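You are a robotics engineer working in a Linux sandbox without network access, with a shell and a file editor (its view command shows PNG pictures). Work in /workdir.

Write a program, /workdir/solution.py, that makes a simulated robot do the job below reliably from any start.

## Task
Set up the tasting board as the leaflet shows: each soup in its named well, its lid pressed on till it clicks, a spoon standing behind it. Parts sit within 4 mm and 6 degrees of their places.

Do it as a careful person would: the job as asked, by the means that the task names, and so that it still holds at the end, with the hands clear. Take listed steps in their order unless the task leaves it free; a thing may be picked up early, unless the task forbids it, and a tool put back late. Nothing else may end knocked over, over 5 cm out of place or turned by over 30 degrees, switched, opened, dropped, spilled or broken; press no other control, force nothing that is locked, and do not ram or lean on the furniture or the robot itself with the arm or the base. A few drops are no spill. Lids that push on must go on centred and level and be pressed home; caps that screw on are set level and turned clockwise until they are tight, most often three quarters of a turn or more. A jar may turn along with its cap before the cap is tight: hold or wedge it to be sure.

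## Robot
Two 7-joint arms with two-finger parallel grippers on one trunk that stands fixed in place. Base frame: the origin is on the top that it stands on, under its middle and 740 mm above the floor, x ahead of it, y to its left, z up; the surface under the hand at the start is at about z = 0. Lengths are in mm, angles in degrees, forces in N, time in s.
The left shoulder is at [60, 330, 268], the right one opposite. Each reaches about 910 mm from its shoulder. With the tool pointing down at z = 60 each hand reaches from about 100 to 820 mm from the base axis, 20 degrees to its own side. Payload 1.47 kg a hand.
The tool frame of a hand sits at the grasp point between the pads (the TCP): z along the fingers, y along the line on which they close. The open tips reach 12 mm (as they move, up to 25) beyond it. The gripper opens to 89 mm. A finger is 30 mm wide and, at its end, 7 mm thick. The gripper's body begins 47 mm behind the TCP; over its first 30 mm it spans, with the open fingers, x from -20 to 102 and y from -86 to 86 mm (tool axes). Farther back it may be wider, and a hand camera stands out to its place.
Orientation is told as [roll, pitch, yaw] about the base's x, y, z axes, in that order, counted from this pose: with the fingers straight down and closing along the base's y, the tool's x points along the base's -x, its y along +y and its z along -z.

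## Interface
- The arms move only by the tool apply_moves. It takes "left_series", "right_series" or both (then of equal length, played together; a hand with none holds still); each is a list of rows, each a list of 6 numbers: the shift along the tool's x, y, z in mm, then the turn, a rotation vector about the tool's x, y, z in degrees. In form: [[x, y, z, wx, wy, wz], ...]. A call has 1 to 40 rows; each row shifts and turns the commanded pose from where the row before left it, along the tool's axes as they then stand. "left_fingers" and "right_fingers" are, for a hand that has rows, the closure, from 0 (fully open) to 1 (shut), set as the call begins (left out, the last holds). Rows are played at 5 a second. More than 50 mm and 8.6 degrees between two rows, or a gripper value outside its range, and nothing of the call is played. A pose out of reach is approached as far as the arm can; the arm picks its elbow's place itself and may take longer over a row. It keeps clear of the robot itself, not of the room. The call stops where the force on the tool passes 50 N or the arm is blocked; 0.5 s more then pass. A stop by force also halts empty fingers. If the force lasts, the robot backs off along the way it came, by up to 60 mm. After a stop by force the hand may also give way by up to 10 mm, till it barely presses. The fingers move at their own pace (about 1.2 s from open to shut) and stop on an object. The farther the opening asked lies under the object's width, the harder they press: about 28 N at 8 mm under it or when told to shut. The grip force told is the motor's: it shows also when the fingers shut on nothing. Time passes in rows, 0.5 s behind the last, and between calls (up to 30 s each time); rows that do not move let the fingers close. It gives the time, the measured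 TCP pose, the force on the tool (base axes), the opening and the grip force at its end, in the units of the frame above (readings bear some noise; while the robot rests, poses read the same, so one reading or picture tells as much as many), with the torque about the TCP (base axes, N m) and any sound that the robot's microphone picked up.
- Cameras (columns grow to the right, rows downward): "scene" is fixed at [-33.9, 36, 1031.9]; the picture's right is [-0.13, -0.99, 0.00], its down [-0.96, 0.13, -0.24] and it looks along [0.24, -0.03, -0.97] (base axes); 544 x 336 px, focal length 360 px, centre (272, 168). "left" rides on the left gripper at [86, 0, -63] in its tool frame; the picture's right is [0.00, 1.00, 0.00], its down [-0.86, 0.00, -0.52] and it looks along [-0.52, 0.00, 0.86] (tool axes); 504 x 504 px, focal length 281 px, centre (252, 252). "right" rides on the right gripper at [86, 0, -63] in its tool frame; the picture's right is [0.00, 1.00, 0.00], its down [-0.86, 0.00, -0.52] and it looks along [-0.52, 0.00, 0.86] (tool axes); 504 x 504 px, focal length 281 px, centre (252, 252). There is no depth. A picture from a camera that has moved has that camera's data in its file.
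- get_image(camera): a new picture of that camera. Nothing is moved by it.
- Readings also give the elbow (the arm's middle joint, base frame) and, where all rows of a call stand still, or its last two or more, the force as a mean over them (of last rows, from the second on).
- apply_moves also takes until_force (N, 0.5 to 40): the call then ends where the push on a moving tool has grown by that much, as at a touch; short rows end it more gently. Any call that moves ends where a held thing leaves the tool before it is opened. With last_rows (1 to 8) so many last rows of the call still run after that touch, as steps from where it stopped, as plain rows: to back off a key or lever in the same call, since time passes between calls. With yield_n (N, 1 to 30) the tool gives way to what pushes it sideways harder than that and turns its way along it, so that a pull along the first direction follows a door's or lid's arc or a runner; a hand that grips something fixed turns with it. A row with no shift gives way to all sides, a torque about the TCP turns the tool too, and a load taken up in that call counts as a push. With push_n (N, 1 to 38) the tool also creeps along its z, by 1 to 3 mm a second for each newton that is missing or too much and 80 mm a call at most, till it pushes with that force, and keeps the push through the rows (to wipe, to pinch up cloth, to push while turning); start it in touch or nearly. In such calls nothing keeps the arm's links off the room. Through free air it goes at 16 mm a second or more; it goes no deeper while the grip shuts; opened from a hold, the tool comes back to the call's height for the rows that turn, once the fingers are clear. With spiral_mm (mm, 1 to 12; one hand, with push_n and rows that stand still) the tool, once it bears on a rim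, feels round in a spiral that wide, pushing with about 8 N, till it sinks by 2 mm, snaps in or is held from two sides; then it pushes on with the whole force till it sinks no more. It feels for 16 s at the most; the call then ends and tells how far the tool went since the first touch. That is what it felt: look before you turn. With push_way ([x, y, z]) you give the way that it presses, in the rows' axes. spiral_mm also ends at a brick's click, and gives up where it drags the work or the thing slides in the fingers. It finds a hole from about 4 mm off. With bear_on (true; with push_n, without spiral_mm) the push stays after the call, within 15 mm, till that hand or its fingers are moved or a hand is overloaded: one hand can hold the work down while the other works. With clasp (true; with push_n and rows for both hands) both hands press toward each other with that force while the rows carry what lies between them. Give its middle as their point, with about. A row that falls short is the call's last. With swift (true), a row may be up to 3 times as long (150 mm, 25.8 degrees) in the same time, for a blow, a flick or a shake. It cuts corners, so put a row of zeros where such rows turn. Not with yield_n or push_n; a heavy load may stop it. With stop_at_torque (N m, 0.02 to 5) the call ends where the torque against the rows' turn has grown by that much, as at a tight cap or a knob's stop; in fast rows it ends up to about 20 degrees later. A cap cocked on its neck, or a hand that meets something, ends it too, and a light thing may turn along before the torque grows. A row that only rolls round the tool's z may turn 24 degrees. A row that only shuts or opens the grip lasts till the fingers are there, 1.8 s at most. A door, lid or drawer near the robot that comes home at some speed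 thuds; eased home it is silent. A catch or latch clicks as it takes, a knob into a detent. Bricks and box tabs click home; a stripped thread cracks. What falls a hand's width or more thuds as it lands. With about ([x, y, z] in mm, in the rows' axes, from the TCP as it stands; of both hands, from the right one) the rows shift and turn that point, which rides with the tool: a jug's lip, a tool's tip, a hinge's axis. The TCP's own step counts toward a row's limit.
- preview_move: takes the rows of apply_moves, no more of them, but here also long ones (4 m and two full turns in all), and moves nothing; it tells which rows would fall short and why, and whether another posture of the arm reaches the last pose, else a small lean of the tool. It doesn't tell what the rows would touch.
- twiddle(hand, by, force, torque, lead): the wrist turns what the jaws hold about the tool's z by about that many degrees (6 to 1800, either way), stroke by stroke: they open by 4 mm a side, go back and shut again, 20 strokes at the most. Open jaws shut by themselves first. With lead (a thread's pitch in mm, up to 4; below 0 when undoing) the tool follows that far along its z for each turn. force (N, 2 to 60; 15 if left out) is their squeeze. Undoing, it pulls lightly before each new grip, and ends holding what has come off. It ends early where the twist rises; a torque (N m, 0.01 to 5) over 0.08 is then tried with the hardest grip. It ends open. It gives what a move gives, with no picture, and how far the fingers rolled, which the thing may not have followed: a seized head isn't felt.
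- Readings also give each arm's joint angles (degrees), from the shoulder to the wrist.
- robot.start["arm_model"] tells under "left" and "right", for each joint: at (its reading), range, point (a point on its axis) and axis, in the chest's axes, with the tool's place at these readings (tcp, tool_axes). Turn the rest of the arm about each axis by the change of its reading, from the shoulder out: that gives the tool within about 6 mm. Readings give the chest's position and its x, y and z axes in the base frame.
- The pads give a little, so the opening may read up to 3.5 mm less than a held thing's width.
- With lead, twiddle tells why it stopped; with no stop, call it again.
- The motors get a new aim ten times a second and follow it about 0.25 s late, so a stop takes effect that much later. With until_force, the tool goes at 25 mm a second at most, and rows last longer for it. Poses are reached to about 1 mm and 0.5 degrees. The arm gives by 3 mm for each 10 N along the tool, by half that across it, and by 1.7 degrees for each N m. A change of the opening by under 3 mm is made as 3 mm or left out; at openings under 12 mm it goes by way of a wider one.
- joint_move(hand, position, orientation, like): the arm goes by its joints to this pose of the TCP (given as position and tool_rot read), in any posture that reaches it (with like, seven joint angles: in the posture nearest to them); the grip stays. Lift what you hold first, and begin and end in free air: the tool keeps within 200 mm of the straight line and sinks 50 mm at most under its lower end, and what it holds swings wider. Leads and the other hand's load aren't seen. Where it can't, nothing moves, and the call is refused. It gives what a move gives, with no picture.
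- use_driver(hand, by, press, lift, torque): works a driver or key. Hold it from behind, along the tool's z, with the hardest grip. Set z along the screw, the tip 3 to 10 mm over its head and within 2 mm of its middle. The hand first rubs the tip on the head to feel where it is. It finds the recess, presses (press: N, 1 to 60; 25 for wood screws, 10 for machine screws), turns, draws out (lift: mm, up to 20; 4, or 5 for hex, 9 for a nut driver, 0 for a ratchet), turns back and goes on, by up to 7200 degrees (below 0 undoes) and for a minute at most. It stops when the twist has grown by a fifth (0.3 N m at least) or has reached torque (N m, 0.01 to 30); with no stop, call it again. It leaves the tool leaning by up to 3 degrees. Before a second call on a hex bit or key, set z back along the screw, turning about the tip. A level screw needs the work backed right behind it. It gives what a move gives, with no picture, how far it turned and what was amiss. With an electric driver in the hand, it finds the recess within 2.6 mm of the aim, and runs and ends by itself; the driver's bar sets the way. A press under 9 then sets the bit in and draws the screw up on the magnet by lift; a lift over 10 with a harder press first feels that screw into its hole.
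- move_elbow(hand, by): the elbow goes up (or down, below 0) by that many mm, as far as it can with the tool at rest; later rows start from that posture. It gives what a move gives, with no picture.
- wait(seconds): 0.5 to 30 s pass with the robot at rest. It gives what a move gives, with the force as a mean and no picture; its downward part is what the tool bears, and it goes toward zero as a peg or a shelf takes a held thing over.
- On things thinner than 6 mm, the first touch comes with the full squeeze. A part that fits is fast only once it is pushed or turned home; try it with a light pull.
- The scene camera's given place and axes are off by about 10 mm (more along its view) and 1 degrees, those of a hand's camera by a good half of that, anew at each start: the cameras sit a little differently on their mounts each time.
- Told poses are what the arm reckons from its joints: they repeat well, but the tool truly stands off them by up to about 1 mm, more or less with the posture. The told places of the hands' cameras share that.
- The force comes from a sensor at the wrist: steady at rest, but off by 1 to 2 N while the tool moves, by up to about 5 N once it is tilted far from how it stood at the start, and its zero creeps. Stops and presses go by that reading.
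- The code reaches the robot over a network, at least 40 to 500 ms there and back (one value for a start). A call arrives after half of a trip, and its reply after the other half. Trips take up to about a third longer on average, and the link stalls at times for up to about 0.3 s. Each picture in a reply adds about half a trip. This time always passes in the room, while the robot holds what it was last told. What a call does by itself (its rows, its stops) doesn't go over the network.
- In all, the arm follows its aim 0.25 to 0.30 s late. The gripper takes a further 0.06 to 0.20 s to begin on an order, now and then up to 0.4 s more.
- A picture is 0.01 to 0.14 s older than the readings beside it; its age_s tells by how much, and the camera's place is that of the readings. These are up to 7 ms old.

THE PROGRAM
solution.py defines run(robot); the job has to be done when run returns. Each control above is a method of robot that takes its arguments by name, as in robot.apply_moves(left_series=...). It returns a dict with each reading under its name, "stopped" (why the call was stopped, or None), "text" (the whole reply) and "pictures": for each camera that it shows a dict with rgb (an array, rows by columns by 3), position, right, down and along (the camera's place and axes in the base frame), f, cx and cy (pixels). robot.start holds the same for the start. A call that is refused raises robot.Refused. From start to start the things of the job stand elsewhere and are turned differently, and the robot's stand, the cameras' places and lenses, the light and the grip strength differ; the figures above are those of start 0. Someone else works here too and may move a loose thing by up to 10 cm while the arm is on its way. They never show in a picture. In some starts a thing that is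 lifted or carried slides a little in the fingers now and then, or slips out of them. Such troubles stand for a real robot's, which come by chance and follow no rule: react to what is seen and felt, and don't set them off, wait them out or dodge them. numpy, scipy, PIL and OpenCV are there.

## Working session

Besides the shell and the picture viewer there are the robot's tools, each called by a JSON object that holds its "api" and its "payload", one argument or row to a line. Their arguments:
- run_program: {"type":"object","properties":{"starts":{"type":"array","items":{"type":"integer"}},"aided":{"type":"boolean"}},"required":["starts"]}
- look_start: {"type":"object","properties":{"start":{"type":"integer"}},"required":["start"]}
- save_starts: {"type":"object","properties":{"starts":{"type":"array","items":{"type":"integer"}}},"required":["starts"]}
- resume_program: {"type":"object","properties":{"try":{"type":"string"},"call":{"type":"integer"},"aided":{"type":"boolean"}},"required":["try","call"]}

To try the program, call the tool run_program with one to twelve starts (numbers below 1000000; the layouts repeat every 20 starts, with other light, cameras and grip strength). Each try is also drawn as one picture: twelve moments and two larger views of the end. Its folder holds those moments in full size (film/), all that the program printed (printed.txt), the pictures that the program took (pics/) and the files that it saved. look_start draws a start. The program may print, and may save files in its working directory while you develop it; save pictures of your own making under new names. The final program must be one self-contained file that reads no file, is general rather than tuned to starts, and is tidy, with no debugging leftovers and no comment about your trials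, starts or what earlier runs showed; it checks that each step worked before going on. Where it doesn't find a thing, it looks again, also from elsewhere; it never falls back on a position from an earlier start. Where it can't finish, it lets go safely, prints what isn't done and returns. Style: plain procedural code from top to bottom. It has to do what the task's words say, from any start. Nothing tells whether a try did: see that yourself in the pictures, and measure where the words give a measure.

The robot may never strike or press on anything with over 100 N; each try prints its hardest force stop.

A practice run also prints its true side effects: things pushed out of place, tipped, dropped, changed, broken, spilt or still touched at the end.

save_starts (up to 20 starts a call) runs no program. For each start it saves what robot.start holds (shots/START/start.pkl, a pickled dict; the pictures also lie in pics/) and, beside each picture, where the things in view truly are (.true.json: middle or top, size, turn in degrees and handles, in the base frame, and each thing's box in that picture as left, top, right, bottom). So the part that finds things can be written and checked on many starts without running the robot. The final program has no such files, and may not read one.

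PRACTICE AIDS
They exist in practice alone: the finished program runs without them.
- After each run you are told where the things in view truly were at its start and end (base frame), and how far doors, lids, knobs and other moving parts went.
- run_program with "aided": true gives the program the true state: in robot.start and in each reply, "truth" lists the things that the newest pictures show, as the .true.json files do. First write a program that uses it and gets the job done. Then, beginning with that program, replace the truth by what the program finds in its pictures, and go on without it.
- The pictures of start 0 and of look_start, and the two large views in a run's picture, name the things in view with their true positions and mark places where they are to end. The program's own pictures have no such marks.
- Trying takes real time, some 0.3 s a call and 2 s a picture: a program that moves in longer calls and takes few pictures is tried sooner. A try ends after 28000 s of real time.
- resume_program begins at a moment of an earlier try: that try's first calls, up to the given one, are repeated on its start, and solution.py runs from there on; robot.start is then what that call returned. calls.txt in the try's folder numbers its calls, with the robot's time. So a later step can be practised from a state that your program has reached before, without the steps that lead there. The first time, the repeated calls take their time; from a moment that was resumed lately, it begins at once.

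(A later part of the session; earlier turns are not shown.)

```bash
cd /workdir && cat src/c_vision.py
```

```text
# ---------------------------------------------------------------- outlines of the things
# An outline is a list of edge points (x, y, z), each with the level direction (dx, dy) in
# which the picture gets brighter there.

def circle(radius, count, brighter, x=0, y=0, z=0):
    """A round edge; brighter is 1 where the outside is the brighter side, else -1."""
    angles = np.arange(count) * 2 * np.pi / count
    return [(x + radius * c, y + radius * s, z, brighter * c, brighter * s)
            for c, s in zip(np.cos(angles), np.sin(angles))]


def oblong(x0, x1, half, pitch, z=0):
    """The edge of a bright oblong."""
    along, across = np.arange(-half + 5, half - 4, pitch), np.arange(x0 + 4, x1 - 3, pitch / 3)
    return ([(x, y, z, way, 0) for x, way in ((x0, 1), (x1, -1)) for y in along]
            + [(x, way * half, z, 0, -way) for way in (1, -1) for x in across])


def oval(length, width, count, x=0):
    """The edge of a bright oval that is long in x."""
    angles = np.arange(count) * 2 * np.pi / count
    inward = -np.c_[np.cos(angles) / length, np.sin(angles) / width]
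    inward /= np.linalg.norm(inward, axis=1, keepdims=True)
    return [(x + length / 2 * np.cos(a), width / 2 * np.sin(a), 0, *way) for a, way in zip(angles, inward)]


def handle(length, pitch):
    """The end of a spoon's handle and that much of its sides."""
    return ([point for point in circle(3, 20, -1) if point[0] < 0]
            + [(x, 3 * way, 0, 0, -way) for way in (1, -1) for x in np.arange(0, length, pitch)])


STRIP_EDGE = oblong(-58, -30, 160.2, 10, z=0.4)
HOLE_EDGES = [point for y in WELL_YS for point in circle(3.6, 10, 1, x=HOLE_X, y=y)]
WELL_EDGES = [point for y in WELL_YS for point in circle(20.7, 20, 1, y=y)]

# Each outline comes with the layer of the picture in which it shows best.
OUTLINES = {name: (layer, np.array(points, float)) for name, layer, points in (
    ("strip", "grey", STRIP_EDGE),
    ("board", "grey", STRIP_EDGE + HOLE_EDGES),
    ("bare board", "grey", STRIP_EDGE + HOLE_EDGES + WELL_EDGES),
    ("well", "grey", circle(20.7, 32, 1)),
    ("hole", "grey", circle(3.6, 20, 1)),
    ("cup", "blue", circle(25.7, 32, -1) + circle(23.8, 32, 1)),
    ("far cup", "blue", circle(26.6, 24, -1) + circle(22.6, 24, 1)),
    ("lid", "blue", circle(28.4, 48, -1)),
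    ("held lid", "blue", circle(18.2, 32, -1, z=10.6) + [point for point in circle(28.4, 48, -1, z=-7.4) if point[0] < -8]),
    ("block", "blue", oblong(-22, 22, 85, 8)),
    ("leaflet", "blue", [(0, y, 0, 1, 0) for y in range(-200, 201, 20)] + 3 * [(8, 214, 0, 0, -1), (8, -214, 0, 0, 1)]),
    ("tip", "orange", handle(7, 1.5)),
    ("bowl", "orange", [point for point in oval(30, 19, 32) if point[0] > -13]),
)}
NEARBY = [(x, y, 0) for x in (0, -4, 4) for y in (0, -4, 4)]


def hand_boxes(width):
    """The fingers, their links, the body and the camera as boxes (low, high) in tool axes."""
    half, tip = width / 2, 25 - 13 * (width / FULL_WIDTH) ** 3
    boxes = []
    for way in (1, -1):
        boxes += [np.sort([[-15, way * half, tip - 40], [15, way * (half + 12), tip]], axis=0),
                  np.sort([[-18, way * (half + 4), -47], [18, way * (half + 36), tip - 36]], axis=0)]
    return np.array(boxes + [[[-40, -half - 42, -260], [40, half + 42, -47]], [[0, -40, -110], [102, 40, -47]]])


# ---------------------------------------------------------------- seeing

def make_view(hand, picture):
    """A picture with its camera, and with a mask of what the fingers leave free."""
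    left, _, right = np.linalg.svd(np.array([picture["right"], picture["down"], picture["along"]], float).T)
    view = {"hand": hand, "told place": np.array(picture["position"], float), "told axes": left @ right,
            "f": picture["f"], "centre": np.array([picture["cx"], picture["cy"]]) - 0.5,
            "rgb": picture["rgb"].astype(np.float32)}
    view["blue"] = cv2.GaussianBlur(view["rgb"][..., 2], (0, 0), 0.6)
    view["grey"] = cv2.GaussianBlur(view["rgb"].mean(axis=2), (0, 0), 0.6)
    balanced = cv2.GaussianBlur(view["rgb"], (0, 0), 0.6) * np.float32(255 / white[hand])
    hue = cv2.cvtColor(balanced, cv2.COLOR_RGB2HSV)[..., 0]
    view["orange"] = np.clip(balanced[..., 0] - 1.7 * balanced[..., 2], 0, 80) * np.clip((14 - np.abs(hue - 25)) / 4, 0, 1)
    view["free"] = np.zeros(view["grey"].shape, np.float32)
    view["free"][4:-4, 4:-4] = 1
    pose, axes = measured(hand)
    for box in hand_boxes(readings[hand + "_gripper_width"])[:4]:
        hide(view, np.array(list(product(*box.T))) @ axes.T + pose[:3])
    return view


def hide(view, points):
    """Masks the part of the picture that a body with these corners covers."""
    cv2.fillConvexPoly(view["free"], cv2.convexHull(np.clip(project(view, points), -5000, 5000).astype(np.int32)), 0)


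def look(robot, hand):
    return make_view(hand, robot.get_image(camera=hand)["pictures"][hand])


def camera(view, fix=None):
    fix = mount[view["hand"]] if fix is None else fix
    axes = view["told axes"]
    return view["told place"] + axes @ fix[:3], axes @ Rotation.from_rotvec(fix[3:], degrees=True).as_matrix()


def project(view, points, fix=None):
    place, axes = camera(view, fix)
    local = (points - place) @ axes
    return view["centre"] + view["f"] * local[..., :2] / np.maximum(local[..., 2:], 1.0)


def values_at(image, pixels, order=1):
    return map_coordinates(image, [pixels[..., 1], pixels[..., 0]], order=order, prefilter=False)


def search(view, name, around, reach, yaws=(0,), cell=2.0, step=2.0, least=0.5):
    """Poses within reach of a point where the picture fits an outline, the best first."""
    layer, outline = OUTLINES[name]
    margin, size = int((np.hypot(*outline[:, :2].T).max() + step) / cell) + 2, int(reach / cell)
    ticks = np.arange(-size - margin, size + margin + 1) * cell
    grid = np.stack(np.meshgrid(ticks, ticks, [0], indexing="ij"), axis=-1)[:, :, 0] + around[:3]
    pixels = project(view, grid).astype(np.float32)
    top = np.log(cv2.remap(view[layer], pixels, None, cv2.INTER_LINEAR) + 10)
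    top[cv2.remap(view["free"], pixels, None, cv2.INTER_NEAREST) == 0] = np.nan
    scores = np.zeros((len(yaws), 2 * size + 1, 2 * size + 1), np.float32)
    for score, yaw in zip(scores, yaws):
        turn = turned([0, 0, 0, 0, yaw])[:2, :2]
        for point in outline:
            sides = [np.rint(turn @ (point[:2] + way * step * point[3:5]) / cell).astype(int) + margin for way in (1, -1)]
            bright, dark = (top[row:row + 2 * size + 1, column:column + 2 * size + 1] for row, column in sides)
            score += np.nan_to_num(np.tanh((bright - dark) / 0.15)) / len(outline)
    best = scores.max(axis=0)
    spread = int(20 / cell) * 2 + 1
    peaks = np.argwhere((best >= least) & (best == cv2.dilate(best, np.ones((spread, spread)))))
    peaks = sorted(map(tuple, peaks), key=lambda peak: -best[peak])[:10]
    return [(np.r_[grid[row + margin, column + margin], 0, yaws[scores[:, row, column].argmax()]], best[row, column])
            for row, column in peaks]


def match_edges(view, name, pose, reach):
    """For each point of the outline at this pose: the edge nearby in the picture, if any."""
    layer, outline = OUTLINES[name]
    points, ways = outline[:, :3], np.c_[outline[:, 3:], np.zeros(len(outline))]
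    pixels, beside, ahead = (project(view, placed(pose, points + shift)) for shift in (0, np.cross(ways, [0, 0, 0.1]), 0.1 * ways))
    normals = (beside - pixels)[:, ::-1] * [1, -1]
    normals *= np.sign((normals * (ahead - pixels)).sum(axis=1, keepdims=True)) / (np.linalg.norm(normals, axis=1, keepdims=True) + 1e-9)
    ticks = np.arange(-reach - 0.75, reach + 0.76, 0.25)
    profiles = values_at(view[layer], pixels[:, None] + ticks[:, None] * normals[:, None], order=3)
    slopes = profiles[:, 4:] - profiles[:, :-4]
    peak = np.clip(slopes.argmax(axis=1), 1, slopes.shape[1] - 2)
    before, at, after = (slopes[np.arange(len(peak)), peak + k] for k in (-1, 0, 1))
    offsets = ticks[2:-2][peak] + 0.125 * np.clip((before - after) / (before - 2 * at + after - 1e-9), -2, 2)
    visible = values_at(view["free"], pixels, order=0) > 0
    found = visible & (at > 1 + 0.02 * profiles.mean(axis=1)) & (np.abs(offsets) < reach)
    return points[found], (pixels + offsets[:, None] * normals)[found], normals[found], visible.sum()


def misfit(view, match, pose, fix=None):
    points, pixels, normals, _ = match
    return ((project(view, placed(pose, points), fix) - pixels) * normals).sum(axis=1)


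def fit(view, name, pose, slack, reaches=(5, 3, 2)):
    """Draws an outline onto the edges in the picture; slack tells how far each part of the
    pose may be off. Returns the pose and the share of the visible outline that bears it out."""
    first, slack = np.array(pose, float), np.array(slack, float)
    change = np.zeros(5)
    for reach in reaches:
        match = match_edges(view, name, first + change * slack, reach)
        if len(match[0]) < 8 or match[3] < 0.3 * len(OUTLINES[name][1]):
            return first, 0.0

        def errors(trial):
            off = misfit(view, match, first + trial * slack) / (0.2 * reach)
            return np.r_[np.sign(off) * np.sqrt(np.log1p(off ** 2)), trial]

        change = least_squares(errors, change, max_nfev=20).x
    pose = first + change * slack
    return pose, (np.abs(misfit(view, match, pose)) < 1.0).sum() / match[3]


def best_fit(view, name, pose, shifts, slack, reaches=(5, 3, 2)):
    """The best of the fits that begin at these shifts from the pose."""
    return max((fit(view, name, pose + np.r_[shift, 0, 0], slack, reaches) for shift in shifts), key=lambda result: result[1])


def colour_at(view, points):
    pixels = project(view, np.array(points, float))
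    pixels = pixels[values_at(view["free"], pixels, order=0) > 0]
    if len(pixels) < 0.5 * len(points):
        return None
    return np.median([values_at(view["rgb"][..., band], pixels) for band in range(3)], axis=1)


def soup_of(view, colour, backdrop):
    """Which soup has this colour. Glare only adds white, so the white part is left out."""
    light, around = (np.array([colour, backdrop]) / white[view["hand"]]) ** 2.2
    tint = light - light.min()
    if tint.max() < 0.25 * around.max():
        return DARK_SOUP
    hue = cv2.cvtColor(np.float32([[tint ** (1 / 2.2)]]), cv2.COLOR_RGB2HSV)[0, 0, 0]
    return min(SOUP_HUES, key=lambda soup: abs((hue - SOUP_HUES[soup] + 180) % 360 - 180))


def soup_in(view, cup):
    colour = colour_at(view, placed(cup, np.array(circle(6, 8, 1) + circle(11, 8, 1))[:, :3]))
    return None if colour is None else soup_of(view, colour, np.median(view["rgb"][view["free"] > 0], axis=0))


def find_board(view, around, reach, name="board"):
    """The board's pose, from its white label strip and its holes; None if it isn't in view."""
    around, yaws = np.r_[around[:2], BOARD_TOP], np.arange(-30, 31, 2.0)
    rough = "strip" if name == "board" else name
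    for pose, _ in search(view, rough, around, reach, yaws, cell=3, step=4, least=0.25)[:2]:
        pose, share = fit(view, name, pose, (9, 9, 8, 0, 3), (12, 8, 5, 3, 2))
        if share > 0.7:
            return pose
    return None


def calibrate(hand, matches, board):
    """Works out how the camera sits, from views of the board with the wrist turned several ways."""
    def errors(values):
        fix, board, shifts = values[:6], np.r_[values[6:8], BOARD_TOP, 0, values[8]], values[9:].reshape(-1, 3)
        offs = [misfit(view, match, board + np.r_[shift, 0, 0], fix) / 0.3 for (view, match), shift in zip(matches, shifts)]
        offs = np.concatenate(offs)
        return np.r_[np.sign(offs) * np.sqrt(2 * np.sqrt(1 + offs ** 2) - 2), fix * [0.2, 0.2, 0.12, 2, 2, 2], 4 * shifts.ravel()]

    first = np.r_[mount[hand], board[[0, 1, 4]], np.zeros(3 * len(matches))]
    values = least_squares(errors, first, max_nfev=40).x
    mount[hand] = values[:6]
    return np.r_[values[6:8], BOARD_TOP, 0, values[8]]


def on_board(x, y, z):
    board = world["board"]
    return np.r_[placed(board, [x, y, 0])[:2], z, 0, board[4]]


def in_block(y):
    block = world["block"]
    return np.r_[placed(block, [0, y, 0])[:2], BLOCK_FLOOR, 0, block[4]]


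def over_board(poses, margin=0):
    local = np.abs((poses[..., :3] - world["board"][:3]) @ turned(world["board"]))
    return (local[..., 0] < 63 + margin) & (local[..., 1] < 165 + margin)


def loose(pose):
    """Whether a place lies on the free top: not on the board, nor among the stock behind."""
    middle = world["middle"]
    return not over_board(pose) and 0 < pose[0] < middle[0] + TABLE_BACK and abs(pose[1] - middle[1]) < TABLE_HALF


def find_block(view, around, reach):
    fits = [fit(view, "block", pose, (4, 4, 0, 0, 3))
            for pose, _ in search(view, "block", np.r_[around[:2], BLOCK_TOP], reach, np.arange(-90, 90, 5.0), 3, 5, least=0.7)[:3]]
    fits = [(share, pose) for pose, share in fits if share > 0.8 and loose(pose)]
    return max(fits, key=lambda pair: pair[0])[1] if fits else None


def notice(view, around, reach):
    """Notes the loose cups and lids that the view shows within reach of a point."""
    for pose, _ in search(view, "far cup", np.r_[around[:2], KINDS["cup"]["depth"]], reach, cell=1, least=0.65):
        soup = soup_in(view, pose)
        if soup and loose(pose):
            world["cups"] = {name: cup for name, cup in world["cups"].items() if gap(cup, pose) > 25} | {soup: pose}
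    for pose, _ in search(view, "lid", np.r_[around[:2], KINDS["lid"]["depth"]], reach, step=4, least=0.7):
        pose, share = fit(view, "lid", pose, (4, 4, 0, 0, 0))
        colour = colour_at(view, placed(pose, np.array(circle(24, 16, 1))[:, :3]))
        pale = colour is not None and np.ptp(np.log(colour / white[view["hand"]])) < 0.25
        if share > 0.85 and pale and loose(pose):
            world["lids"] = [lid for lid in world["lids"] if gap(lid, pose) > 35] + [pose]


def lean_of(view, y, yaw):
    """Where the spoon behind the well at y enters the board, and how far its bowl stands from
    upright, in the axes of a hand at this yaw that faces it. None if no spoon stands there."""
    lid, share = best_fit(view, "lid", on_board(0, y, KINDS["lid"]["to"]), NEARBY, (3, 3, 2, 0, 0))
    foot = np.r_[on_board(HOLE_X, y, BOARD_TOP)[:4], yaw]
    if share > 0.6:
        foot[:2] = placed(lid, [HOLE_X, 0, 0])[:2]
    foot, foot_share = fit(view, "tip", foot, (0.3, 2, 0, 0, 0))
    upright = np.r_[foot[:2], KINDS["spoon"]["to"] + BOWL_MIDDLE, -90, yaw]
    bowl, share = best_fit(view, "bowl", upright, 2 * np.array(NEARBY), (4, 4, 0, 0, 0), (10, 6, 4))
    if min(foot_share, share) < 0.3:
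        return None
    return foot, ((bowl[:3] - upright[:3] + BOWL_OFFSET * turned(world["board"])[:, 0]) @ turned(foot))[:2]
```

```bash
cd /workdir && cat src/d_plan.py src/e_job.py
```

```text
# ---------------------------------------------------------------- choosing grips and ways

def obstacles():
    """What stands on the table, as upright posts (x, y, radius, height)."""
    middle = world["middle"]
    posts = [(*shoulder[:2], 55, 500) for shoulder in SHOULDER.values()] + [(15, 0, 55, 500)]
    posts += [(x, middle[1] + TABLE_HALF + 100, 100, 500) for x in range(0, 800, 50)]
    posts += [(middle[0] + TABLE_BACK + 50, middle[1] + y, 50, 120) for y in range(-TABLE_HALF, TABLE_HALF, 40)]
    posts += [(*placed(world["leaflet"], [x, y, 0])[:2], 12, 1.75 * x + 10)
              for x in range(10, 170, 20) for y in range(-200, 201, 20)]
    posts += [(*on_board(x, y, 0)[:2], 18, BOARD_TOP) for x in (-47, 47) for y in range(-150, 151, 25)]
    posts += [(*cup[:2], 26, cup[2] + 1) for cup in world["cups"].values()]
    posts += [(*lid[:2], 28, lid[2] + 7) for lid in world["lids"]]
    for kind, y in world["done"]:
        posts.append((*target_of(kind, y)[:2], *{"cup": (26, 54), "lid": (28, 63), "spoon": (9, 100)}[kind]))
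    if world["block"] is not None:
        posts += [(*in_block(y)[:2], 26, BLOCK_TOP) for y in BLOCK_YS] + [(*in_block(y)[:2], 9, 97) for y in world["spoons"]]
    return np.array(posts, float)


def target_of(kind, y):
    return on_board(HOLE_X if kind == "spoon" else 0, y, KINDS[kind]["to"])


def hand_points(width, back):
    """Points all over the hand, up to that far behind the TCP, in tool axes."""
    points = np.vstack([list(product(*(np.linspace(low, high, int((high - low) / 28) + 2) for low, high in box.T)))
                        for box in hand_boxes(width)])
    return points[points[:, 2] > -back]


def with_hand(poses, points):
    return np.einsum("nij,pj->npi", tool_axes(poses), points) + poses[:, None, :3]


def tightness(poses, width, spot):
    """How far the hand at each pose falls short of a good gap to all but the thing at the spot."""
    points, posts = with_hand(poses, hand_points(width, 200)), obstacles()
    distances = np.hypot(*(posts[:, :2] - spot[:2]).T)
    least = np.full(len(poses), 30.0)
    for x, y, radius, height in posts[(distances > 12) & (distances < 300)]:
        beside, over = np.hypot(points[..., 0] - x, points[..., 1] - y) - radius, points[..., 2] - height
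        least = np.minimum(least, np.maximum(beside, over).min(axis=1))
    return 30 - least


def grip_poses(kind, spot, pitch, yaws):
    """Poses of the hand with a thing at that spot between its fingers."""
    poses = np.array([[*spot[:2], spot[2] + KINDS[kind]["above"], pitch, yaw] for yaw in yaws])
    if kind == "lid":
        poses[:, 2] += 14 * abs(np.sin(np.radians(pitch))) - 24 * (1 - np.cos(np.radians(pitch)))
        poses[:, :3] -= 14 * tool_axes(poses)[..., 2] * [1, 1, 0]
    return poses


def ranked_grips(kind, spots, target):
    """Ways to take one of the things at these spots to the target, the best first: the hand, the
    spot, and the hand's poses at both ends. Upright is best; near a shoulder the hand has to lean."""
    grips, usual = [], "left" if kind == "cup" else "right"
    pitches = {"cup": (0, -8, -16, -24, 12), "lid": (0, -6, -12, -18), "spoon": (0, 10, 20, -10)}[kind]
    turns = np.arange(-360, 361, 180.0) + 90 if kind == "spoon" else np.arange(-360, 361, 15.0)
    for pitch, hand, spot in product(pitches, SIDE, spots):
        picks, puts = (grip_poses(kind, end, pitch, turns + (kind == "spoon") * end[4]) for end in (spot, target))
        picks = picks[within_reach(hand, picks) & within_reach(hand, raised(picks, 70))]
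        puts = puts[within_reach(hand, puts) & within_reach(hand, raised(puts, 60))
                    & (within_reach(hand, puts * [1, 1, 1, 0, 1]) | (kind != "lid"))]
        if not len(picks) or not len(puts):
            continue
        pick_costs, put_costs = (0.1 * tightness(poses, KINDS[kind]["open"], end) ** 2 + 0.02 * np.abs(winding(hand, poses) - 140)
                                 for poses, end in ((picks, spot), (puts, target)))
        pick_costs += 0.5 * np.maximum(150 - arm_span(hand, picks), 0)
        for missed in world["missed"]:
            pick_costs += 10 * (np.abs(picks - missed) < [20, 20, 20, 3, 25]).all(axis=1)
        swing = puts[None, :, 4] - picks[:, None, 4]
        costs = abs(pitch) + 20 * (hand != usual) + pick_costs[:, None] + put_costs + 0.03 * np.abs(swing)
        if kind == "spoon":
            costs[np.cos(np.radians(swing - target[4] + spot[4])) < 0] = np.inf
        grips += [(row.min(), hand, spot, pick, puts[row.argmin()]) for pick, row in zip(picks, costs) if row.min() < np.inf]
    return [grip[1:] for grip in sorted(grips, key=lambda grip: grip[0])]


def choose_grip(robot, kind, spots, target):
    """The best grip that the arm can really get to and carry through."""
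    grips = ranked_grips(kind, spots, target)
    for count, allowed in ((8, EASY), (40, EASY), (100, CRAMPED)):
        for hand, spot, pick, put in grips[:count]:
            park(robot, OTHER[hand])
            way = way_between(aim[hand][0], raised(pick, 55), 150) + [pick] + way_between(pick, put, 120)
            if can_follow(robot, hand, way, allowed):
                return hand, spot, pick, put
        for hand in SIDE:
            park(robot, hand)
    raise Stuck(f"no hand can take the {kind} to its place")


def low_ways(hand, kind, held, end):
    """Ways for the held thing to the end pose, the best first. They keep it low and over bare
    table, where a fall does least harm, and pass over other things only if need be."""
    start, size, posts = aim[hand][0], KINDS[kind], obstacles()
    underside = held + [0, 0, -size["depth"]] @ tool_axes(end)
    points = np.vstack([underside, hand_points(size["width"], 50)])
    margins = np.r_[size["radius"] + 10, np.full(len(points) - 1, 13)]
    low, high = np.minimum(start, end)[:2] - 100, np.maximum(start, end)[:2] + 101
    posts = posts[(posts[:, 3] < 200) & (posts[:, :2] > low - 140).all(axis=1) & (posts[:, :2] < high + 140).all(axis=1)]
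    ways = []
    for via in product(np.arange(low[0], high[0], 45), np.arange(low[1], high[1], 45)):
        first, second = gap(start, via), gap(via, end)
        corners = np.array([start, np.r_[via, 0, start[3:] + (end - start)[3:] * first / (first + second)], end])
        marks = np.linspace(0, first + second, int(max((first + second) / 16, abs(end[4] - start[4]) / 7)) + 2)
        poses = np.array([np.interp(marks, [0, first, first + second], part) for part in corners.T]).T * [1, 1, 0, 1, 1]
        spread = with_hand(poses, points)
        near = np.hypot(spread[..., :1] - posts[:, 0], spread[..., 1:2] - posts[:, 1]) < posts[:, 2] + margins[:, None]
        floor = CARRY_HEIGHT - spread[:, 0, 2]
        needs = np.clip(np.where(near, posts[:, 3] + 9 - spread[..., 2:], 0).max(axis=(1, 2)), floor, floor + 100)
        poses[:, 2] = (needs - 1.5 * np.maximum(np.abs(marks - marks[:, None]) - 20, 0)).max(axis=1)
        if within_reach(hand, poses[2:-2]).all():
            risk = 1 + (poses[:, 2] - floor) / 10 + 3 * over_board(spread[:, 0], 30)
            ways.append((risk.mean() * (first + second), np.vstack([poses, end])))
    return [way for _, way in sorted(ways, key=lambda way: way[0])]


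def free_spot(hand):
    """A place on the bare table in front, with much room around it."""
    spots = np.array([(x, world["middle"][1] + y, 0, 0, 0) for x in range(160, 460, 20) for y in range(-400, 401, 20)], float)
    spots[:, 4] = bearing(hand, spots) + SIDE[hand] * 180
    spots, posts = spots[within_reach(hand, raised(spots, 30)) & ~over_board(spots)], obstacles()
    room = (np.linalg.norm(spots[:, None, :2] - posts[:, :2], axis=2) - posts[:, 2]).min(axis=1)
    return spots[np.argmax(np.minimum(room, 110) - 0.1 * np.linalg.norm(spots[:, :2] - aim[hand][0][:2], axis=1))]


# ---------------------------------------------------------------- getting to know the table

def read_labels(view):
    """Sets the camera's white from the label strip and reads which soup each well is for."""
    margins = [(x, y, 0.4) for x in (-56.7, -31.3) for y in range(-150, 151, 10)]
    paper = colour_at(view, placed(world["board"], margins))
    bars = [colour_at(view, placed(world["board"], [(-36.5, y + along, 0.4) for along in range(-30, 31, 5)])) for y in WELL_YS]
    if paper is not None:
        white[view["hand"]] = paper
        soups = [soup_of(view, bar, 0.7 * paper) for bar in bars if bar is not None]
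        if len(set(soups)) == len(WELL_YS):
            world["soups"] = dict(zip(WELL_YS, soups))


def meet_board(robot, hand):
    """Finds the board from above, and learns from closer views how the hand's camera sits."""
    side = SIDE[hand]
    for x, y in ((370, 50), (340, -90), (340, 190), (280, 50)):
        pose = np.array([x, y, 310, 0, 0.0])
        pose[4] = side * max(0, 45 - winding(hand, pose))
        travel(robot, hand, pose, 310)
        wide = look(robot, hand)
        board = find_board(wide, pose, 260, "bare board")
        if board is not None:
            break
    else:
        raise Stuck("the board is nowhere to be seen")
    if "board" not in world:
        world["middle"] = board[:2]
    matches = [(wide, match_edges(wide, "bare board", board, 2))]
    world["board"] = calibrate(hand, matches, board)
    for wound in (50, 130, 210, 90, 170, 250):
        yaw = bearing(hand, world["board"]) + side * wound
        pose = np.r_[on_board(-30, side * 20, 0)[:2] + 40 * turned([0, 0, 0, 0, yaw])[:2, 0], 140, 0, yaw]
        travel(robot, hand, pose, 140)
        view = look(robot, hand)
        board = find_board(view, world["board"], 30, "bare board")
        if board is not None:
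            matches.append((view, match_edges(view, "bare board", board, 2)))
            world["board"] = calibrate(hand, matches, board)
        if len(matches) == 4:
            break
    else:
        raise Stuck("the board cannot be made out from close by")
    for view, _ in matches[::-1]:
        read_labels(view)
    for pose, _ in search(wide, "leaflet", on_board(130, 0, 0), 90, np.arange(-16, 17, 2.0), 3, 6, least=0.9)[:1]:
        world["leaflet"] = pose


def survey(robot, hand, enough, least=1):
    """Looks over the hand's side of the table from one place after another, till enough is known."""
    side, (x, y) = SIDE[hand], world["middle"]
    spots = [(340, 60, 300, 150), (380, 200, 300, 90), (350, 340, 300, 140), (x + 40, 280, 280, 50),
             (x, 60, 280, 20), (290, -40, 250, 190), (290, 180, 220, 200), (330, 380, 220, 90)]
    for count, (ahead, aside, height, yaw) in enumerate(spots, 1):
        pose = np.array([ahead, y + side * aside, height, 0, side * yaw])
        if not within_reach(hand, pose):
            continue
        travel(robot, hand, pose, 200, width=FULL_WIDTH)
        view = look(robot, hand)
        notice(view, pose, 380)
        if hand == "right" and world["block"] is None:
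            world["block"] = find_block(view, pose, 330)
        if count >= least and enough():
            return True
    return False


def spots_of(kind, y):
    """Where the things lie that could serve the well at y."""
    if kind == "cup":
        return [cup for soup, cup in world["cups"].items() if soup == world["soups"][y]]
    if kind == "lid":
        return [lid for lid in world["lids"] if over_board(lid)] or world["lids"]
    return [] if world["block"] is None else [in_block(place) for place in world["spoons"]]


def remember(kind, y, spot):
    if kind == "cup":
        world["cups"][world["soups"][y]] = spot
    elif kind == "lid":
        world["lids"].append(spot)


def forget(kind, spot):
    if kind == "cup":
        world["cups"] = {soup: cup for soup, cup in world["cups"].items() if gap(cup, spot) > 25}
    elif kind == "lid":
        world["lids"] = [lid for lid in world["lids"] if gap(lid, spot) > 25]
    else:
        world["spoons"] = [y for y in world["spoons"] if gap(in_block(y), spot) > 15]


# ---------------------------------------------------------------- fetching

def sight(view, kind, spot, y):
    """The exact pose of the thing expected at the spot, or None if it isn't there."""
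    if kind == "spoon":
        place = min(BLOCK_YS, key=lambda place: gap(in_block(place), spot))
        block, share = fit(view, "block", world["block"], (4, 4, 2, 0, 2), (9, 5, 3, 2))
        world["block"] = at_height(block, BLOCK_TOP) if share > 0.6 else find_block(view, spot, 200)
        return raised(in_block(place), block[2] - BLOCK_TOP) if share > 0.6 else None
    pose, share = best_fit(view, kind, spot, NEARBY, (3, 3, 1.5, 0, 0))
    there = share > 0.55 and (kind == "lid" or soup_in(view, pose) == world["soups"][y])
    if not there:
        forget(kind, spot)
    notice(view, spot, 240)
    return pose if there else None


def holds(hand, kind):
    return KINDS[kind]["shut"] + 2 < readings[hand + "_gripper_width"] < KINDS[kind]["width"] + 4


def fetch(robot, kind, y):
    """Picks up a thing for the well at y. Returns the hand, its pose for setting the thing
    down and the thing's marked point in tool axes, or None if it has to be tried again."""
    size = KINDS[kind]
    for hand in ("left", "right") if kind == "cup" else ("right", "left"):
        if not spots_of(kind, y):
            survey(robot, hand, lambda: spots_of(kind, y))
    if not spots_of(kind, y):
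        raise Stuck(f"no {kind} can be found")
    hand, spot, pick, put = choose_grip(robot, kind, spots_of(kind, y), target_of(kind, y))
    if travel(robot, hand, raised(pick, 55), 150, width=size["open"]):
        world["missed"].append(pick)
        return None
    for height in (55, 35):
        if height < 55:
            move(robot, hand, [raised(pick, height)], 10)
        seen = sight(look(robot, hand), kind, spot, y)
        if seen is None:
            return None
        spot, pick = seen, grip_poses(kind, seen, pick[3], [pick[4] + (seen[4] - spot[4]) * (kind == "spoon")])[0]
    lower(robot, hand, pick, 4)
    grip, axes = measured(hand)
    if grip[2] < pick[2] + 4:
        set_fingers(robot, hand, size["shut"])
    if not holds(hand, kind):
        world["missed"].append(pick)
        set_fingers(robot, hand, size["open"])
        rise(robot, hand, pick[2] + 55)
        return None
    forget(kind, spot)
    return hand, put, (spot[:3] - grip[:3]) @ axes * [1, 0, 1]


# ---------------------------------------------------------------- carrying

def pose_for(point, held, put):
    """The hand's pose, turned as put, that brings the held thing's marked point to a point."""
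    return np.r_[point[:3] - tool_axes(put) @ held, put[3:]]


def carry(robot, hand, kind, held, end):
    """Takes the held thing to the end pose; tells whether it is still in the hand."""
    for _ in range(3):
        here = aim[hand][0]
        if gap(here, end) < 25:
            way = [at_height(here, end[2]), end]
        else:
            ways = (way for way in low_ways(hand, kind, held, end)[:8] if can_follow(robot, hand, np.vstack([way[:-1:3], end])))
            way = next(ways, way_between(here, end, 150))
        if not (move(robot, hand, way[:1], 12) or move(robot, hand, way[1:] if len(way) > 1 else way)) or not holds(hand, kind):
            break
    return holds(hand, kind)


def see_held(view, kind, held, put):
    """Where the held cup or lid now sits in the fingers, and the hand's pose that levels it.
    None if it can't be made out. What it covers in the picture is masked."""
    size, (pose, axes) = KINDS[kind], measured(view["hand"])
    expected = np.r_[pose[:3] + axes @ held, pose[3] - put[3], pose[4]]
    slides = [(0, 0, -down) for down in (0, 4, 8, 12)]
    thing, share = best_fit(view, "cup" if kind == "cup" else "held lid", expected, slides, (3, 2, 3, 5, 0), (7, 4, 3, 2))
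    note("held", kind, (thing[:3] - expected[:3]) @ axes, thing[3], share)
    if share < 0.5:
        return None
    foot = 19 if kind == "cup" else size["radius"] + 1
    hide(view, placed(thing, np.array(circle(size["radius"] + 1, 24, 1) + circle(foot, 24, 1, z=-size["depth"]))[:, :3]))
    return (thing[:3] - pose[:3]) @ axes, np.r_[put[:3], pose[3] - thing[3] if abs(thing[3]) > 2 else put[3], put[4]]


def put_aside(robot, hand, kind, held, put):
    """Sets the held thing down on the bare table."""
    spot = free_spot(hand)
    down = pose_for(raised(spot, KINDS[kind]["depth"]), held, put)
    if carry(robot, hand, kind, held, raised(down, CARRY_HEIGHT)):
        lower(robot, hand, raised(down, -5), 3)
    set_fingers(robot, hand, KINDS[kind]["open"])
    rise(robot, hand, aim[hand][0][2] + 60)


def deliver(robot, hand, kind, y, put, held):
    """Carries the held thing to its place and sets it there; tells whether it sits as it should."""
    mark, height = {"cup": ("well", BOARD_TOP), "lid": ("cup", KINDS["cup"]["to"]), "spoon": ("hole", BOARD_TOP)}[kind]
    for _ in range(4):
        if not carry(robot, hand, kind, held, pose_for(raised(target_of(kind, y), 38), held, put)):
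            return False
        view = look(robot, hand)
        if kind != "spoon":
            seen = see_held(view, kind, held, put)
            if seen is None:
                break
            held, put = seen
        place, share = best_fit(view, mark, at_height(target_of(kind, y), height), NEARBY, (3, 3, 1.5 * (kind != "spoon"), 0, 0))
        note("mark", place - at_height(target_of(kind, y), height), share)
        if share < 0.45:
            rise(robot, hand, 220, 20)
            board = find_board(look(robot, hand), world["board"], 150)
            if board is not None:
                put[4] += board[4] - world["board"][4]
                world["board"] = at_height(board, BOARD_TOP)
        elif kind == "spoon":
            return set_spoon(robot, hand, y, put, held, place)
        else:
            place = raised(place, KINDS[kind]["to"] - height)
            seat = pose_for(place, held, put)
            move(robot, hand, [raised(seat, 22)], 10)
            lower(robot, hand, raised(seat, -6), 3)
            note("seat", measured(hand)[0] - seat)
            if measured(hand)[0][2] < seat[2] + 4:
                return leave_cup(robot, hand, y, place) if kind == "cup" else press_lid(robot, hand, place)
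    put_aside(robot, hand, kind, held, put)
    return False


# ---------------------------------------------------------------- setting down

def leave_cup(robot, hand, y, rim):
    """Lets go of the cup; tells whether the right soup stands in the well."""
    set_fingers(robot, hand, 64)
    rise(robot, hand, rim[2] + 60)
    view = look(robot, hand)
    cup, share = best_fit(view, "cup", rim, NEARBY, (3, 3, 3, 0, 0))
    note("cup", cup - rim, share)
    return share > 0.55 and gap(cup, rim) < 3 and cup[2] < rim[2] + 5 and soup_in(view, cup) == world["soups"][y]


def press_lid(robot, hand, flange):
    """Lets go of the lid, sees that it is centred, and presses on its flange till it clicks."""
    told = len(replies)
    set_fingers(robot, hand, 44)
    rise(robot, hand, flange[2] + 60)
    lid, share = best_fit(look(robot, hand), "lid", flange, NEARBY, (3, 3, 3, 0, 0))
    note("lid", lid - flange, share)
    if share < 0.55 or gap(lid, flange) > 2.5 or lid[2] > flange[2] + 3.5:
        return False
    upright = np.r_[0, aim[hand][0][4]]
    if abs(aim[hand][0][3]) > 1:
        move(robot, hand, [np.r_[raised(lid, 60)[:3], upright]], 20)
        lid = best_fit(look(robot, hand), "lid", lid, NEARBY, (3, 3, 3, 0, 0))[0]
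    over = np.r_[lid[:3], upright]
    move(robot, hand, [raised(over, 42)], 10)
    lower(robot, hand, raised(over, 18), 4)
    note("touch", measured(hand)[0] - over)
    touch = aim[hand][0]
    for force in (12, 20, 27, 33, 38):
        move(robot, hand, [touch], rest=5, push_n=force)
        if clicked(told):
            break
    rise(robot, hand, touch[2] + 30, 15)
    aim[hand] = measured(hand)
    return clicked(told)


def clicked(since):
    sounds = [line for text in replies[since:] for line in text.splitlines() if line.startswith("heard")]
    return any("snap" in sound or "click" in sound for sound in sounds)


def set_spoon(robot, hand, y, put, held, hole):
    """Rests the spoon's end on the board beside the hole, where the picture shows exactly how far
    apart the two are, and then lowers it in."""
    beside = placed(hole, [-9, 0, 0])
    for _ in range(4):
        rest = pose_for(beside, held, put)
        move(robot, hand, [raised(rest, 12)], 10)
        if not lower(robot, hand, raised(rest, -8), 2.5, 2) or not holds(hand, "spoon"):
            break
        view, (touch, axes) = look(robot, hand), measured(hand)
        tip, tip_share = best_fit(view, "tip", np.r_[(touch[:3] + axes @ held)[:2], BOARD_TOP, 0, touch[4]], NEARBY, (4, 3, 0, 0, 0))
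        hole, share = best_fit(view, "hole", hole, NEARBY, (3, 3, 0, 0, 0))
        note("tip", (tip[:3] - touch[:3]) @ axes - held, tip_share, "hole", hole[:2] - tip[:2], share)
        if tip_share > 0.5:
            held = (tip[:3] - touch[:3]) @ axes
        entry = pose_for(hole, held, put)
        move(robot, hand, [raised(aim[hand][0], 4), raised(entry, 4)], 4)
        lower(robot, hand, raised(entry, 1.5), 2.5)
        lower(robot, hand, raised(entry, -18), 2.5, 2)
        note("seat", measured(hand)[0] - entry)
        if measured(hand)[0][2] < entry[2] - 6:
            move(robot, hand, [aim[hand][0]], width=9, rest=5)
            set_fingers(robot, hand, 26)
            rise(robot, hand, entry[2] + 42)
            view = look(robot, hand)
            return values_at(view["orange"], project(view, hole[:3] + np.outer(range(4, 16, 2), [0, 0, 1]))).mean() > 15
        rise(robot, hand, entry[2] + 10)
    if holds(hand, "spoon"):
        put_aside(robot, hand, "spoon", held, put)
    return False


def straighten(robot, y):
    """A spoon can lean in its hole. Fingers that close round its bowl without gripping it tip it
    back upright, first along the board and then across. Tells whether it stands straight."""
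    bowl = raised(target_of("spoon", y), BOWL_MIDDLE + 10)
    hand, facing = best_turn(bowl, (0, 180), 46)
    axis = 0
    for count in range(9):
        travel(robot, hand, np.r_[bowl[:2] + 15 * turned(facing)[:2, 0], 150, facing[3:]], 150, width=46)
        seen = lean_of(look(robot, hand), y, facing[4])
        note("lean", seen and seen[0][:2] - bowl[:2], seen and seen[1], _tilt(y))
        if seen is None:
            return False
        foot, lean = seen
        if np.hypot(*(lean * [0.8, 1])) < 4.3 or count == 8:
            return np.hypot(*(lean * [0.8, 1])) < 6
        axis = 1 - axis if min(abs(lean)) > 2 else np.argmax(abs(lean))
        turn, wide, narrow = (facing, 46, 21) if axis else (best_turn(bowl, (90, 270), 36, [hand])[1], 36, 7)
        around = np.r_[foot[:2] - 0.25 * lean[axis] * turned(facing)[:2, axis], turn[2:]]
        travel(robot, hand, raised(around, 36), 150, width=wide)
        lower(robot, hand, around, 3)
        set_fingers(robot, hand, narrow + 8)
        move(robot, hand, [aim[hand][0]], width=narrow, rest=5)
        set_fingers(robot, hand, wide)
        rise(robot, hand, 150)


def best_turn(spot, turns, width, hands=("right", "left")):
    """A hand, and its pose at the spot with one of these turns from the spot's yaw, that has most room."""
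    choices = []
    for hand, pitch in product(hands, (0, 8, 16)):
        poses = np.array([[*spot[:3], pitch, spot[4] + turn + full] for turn in turns for full in (-720, -360, 0, 360)])
        poses = poses[within_reach(hand, poses) & within_reach(hand, raised(poses, 55))]
        if len(poses):
            costs = 0.1 * tightness(poses, width, spot) ** 2 + pitch + 20 * hands.index(hand) + 0.01 * np.abs(poses[:, 4] - aim[hand][0][4])
            choices.append((costs.min(), hand, poses[costs.argmin()]))
    if not choices:
        raise Stuck("no hand gets there")
    return min(choices, key=lambda choice: choice[0])[1:]


def serve(robot, kind, y):
    """Brings one thing to its place at the well at y, trying again where a step fails."""
    for _ in range(8):
        fetched = fetch(robot, kind, y)
        if fetched is None:
            continue
        hand = fetched[0]
        if deliver(robot, hand, kind, y, *fetched[1:]):
            world["done"].append((kind, y))
            return
        look(robot, hand)
        set_fingers(robot, hand, KINDS[kind]["open"])
        rise(robot, hand, aim[hand][0][2] + 50)
        look(robot, hand)
        rise(robot, hand, 220)
        set_fingers(robot, hand, FULL_WIDTH)
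        look(robot, hand)
        note("DROP", kind, [(t["name"], t["centre"], t["tilt"], t["yaw"]) for t in DEV["truth"] if gap(t["centre"], aim[hand][0]) < 120])
        if kind == "spoon":
            return
    raise Stuck(f"the {kind} would not go into its place")


def run(robot):
    readings.update(robot.start)
    world.update(middle=np.array([370.0, 0]), cups={}, lids=[], block=None, spoons=list(BLOCK_YS), done=[], missed=[])
    for hand in SIDE:
        aim[hand], mount[hand], white[hand] = measured(hand), np.zeros(6), np.full(3, 220.0)
    meet_board(robot, "right")
    survey(robot, "right", lambda: len(world["lids"]) >= 4 and world["block"] is not None, least=2)
    meet_board(robot, "left")
    survey(robot, "left", lambda: len(world["cups"]) >= 4, least=2)
    for kind, y in product(KINDS, WELL_YS):
        try:
            if kind != "lid" or ("cup", y) in world["done"]:
                serve(robot, kind, y)
        except Stuck as why:
            note("STUCK", why)
    for y in WELL_YS:
        if ("spoon", y) in world["done"]:
            note("STRAIGHT", y, straighten(robot, y))
    for hand in SIDE:
        park(robot, hand)
```

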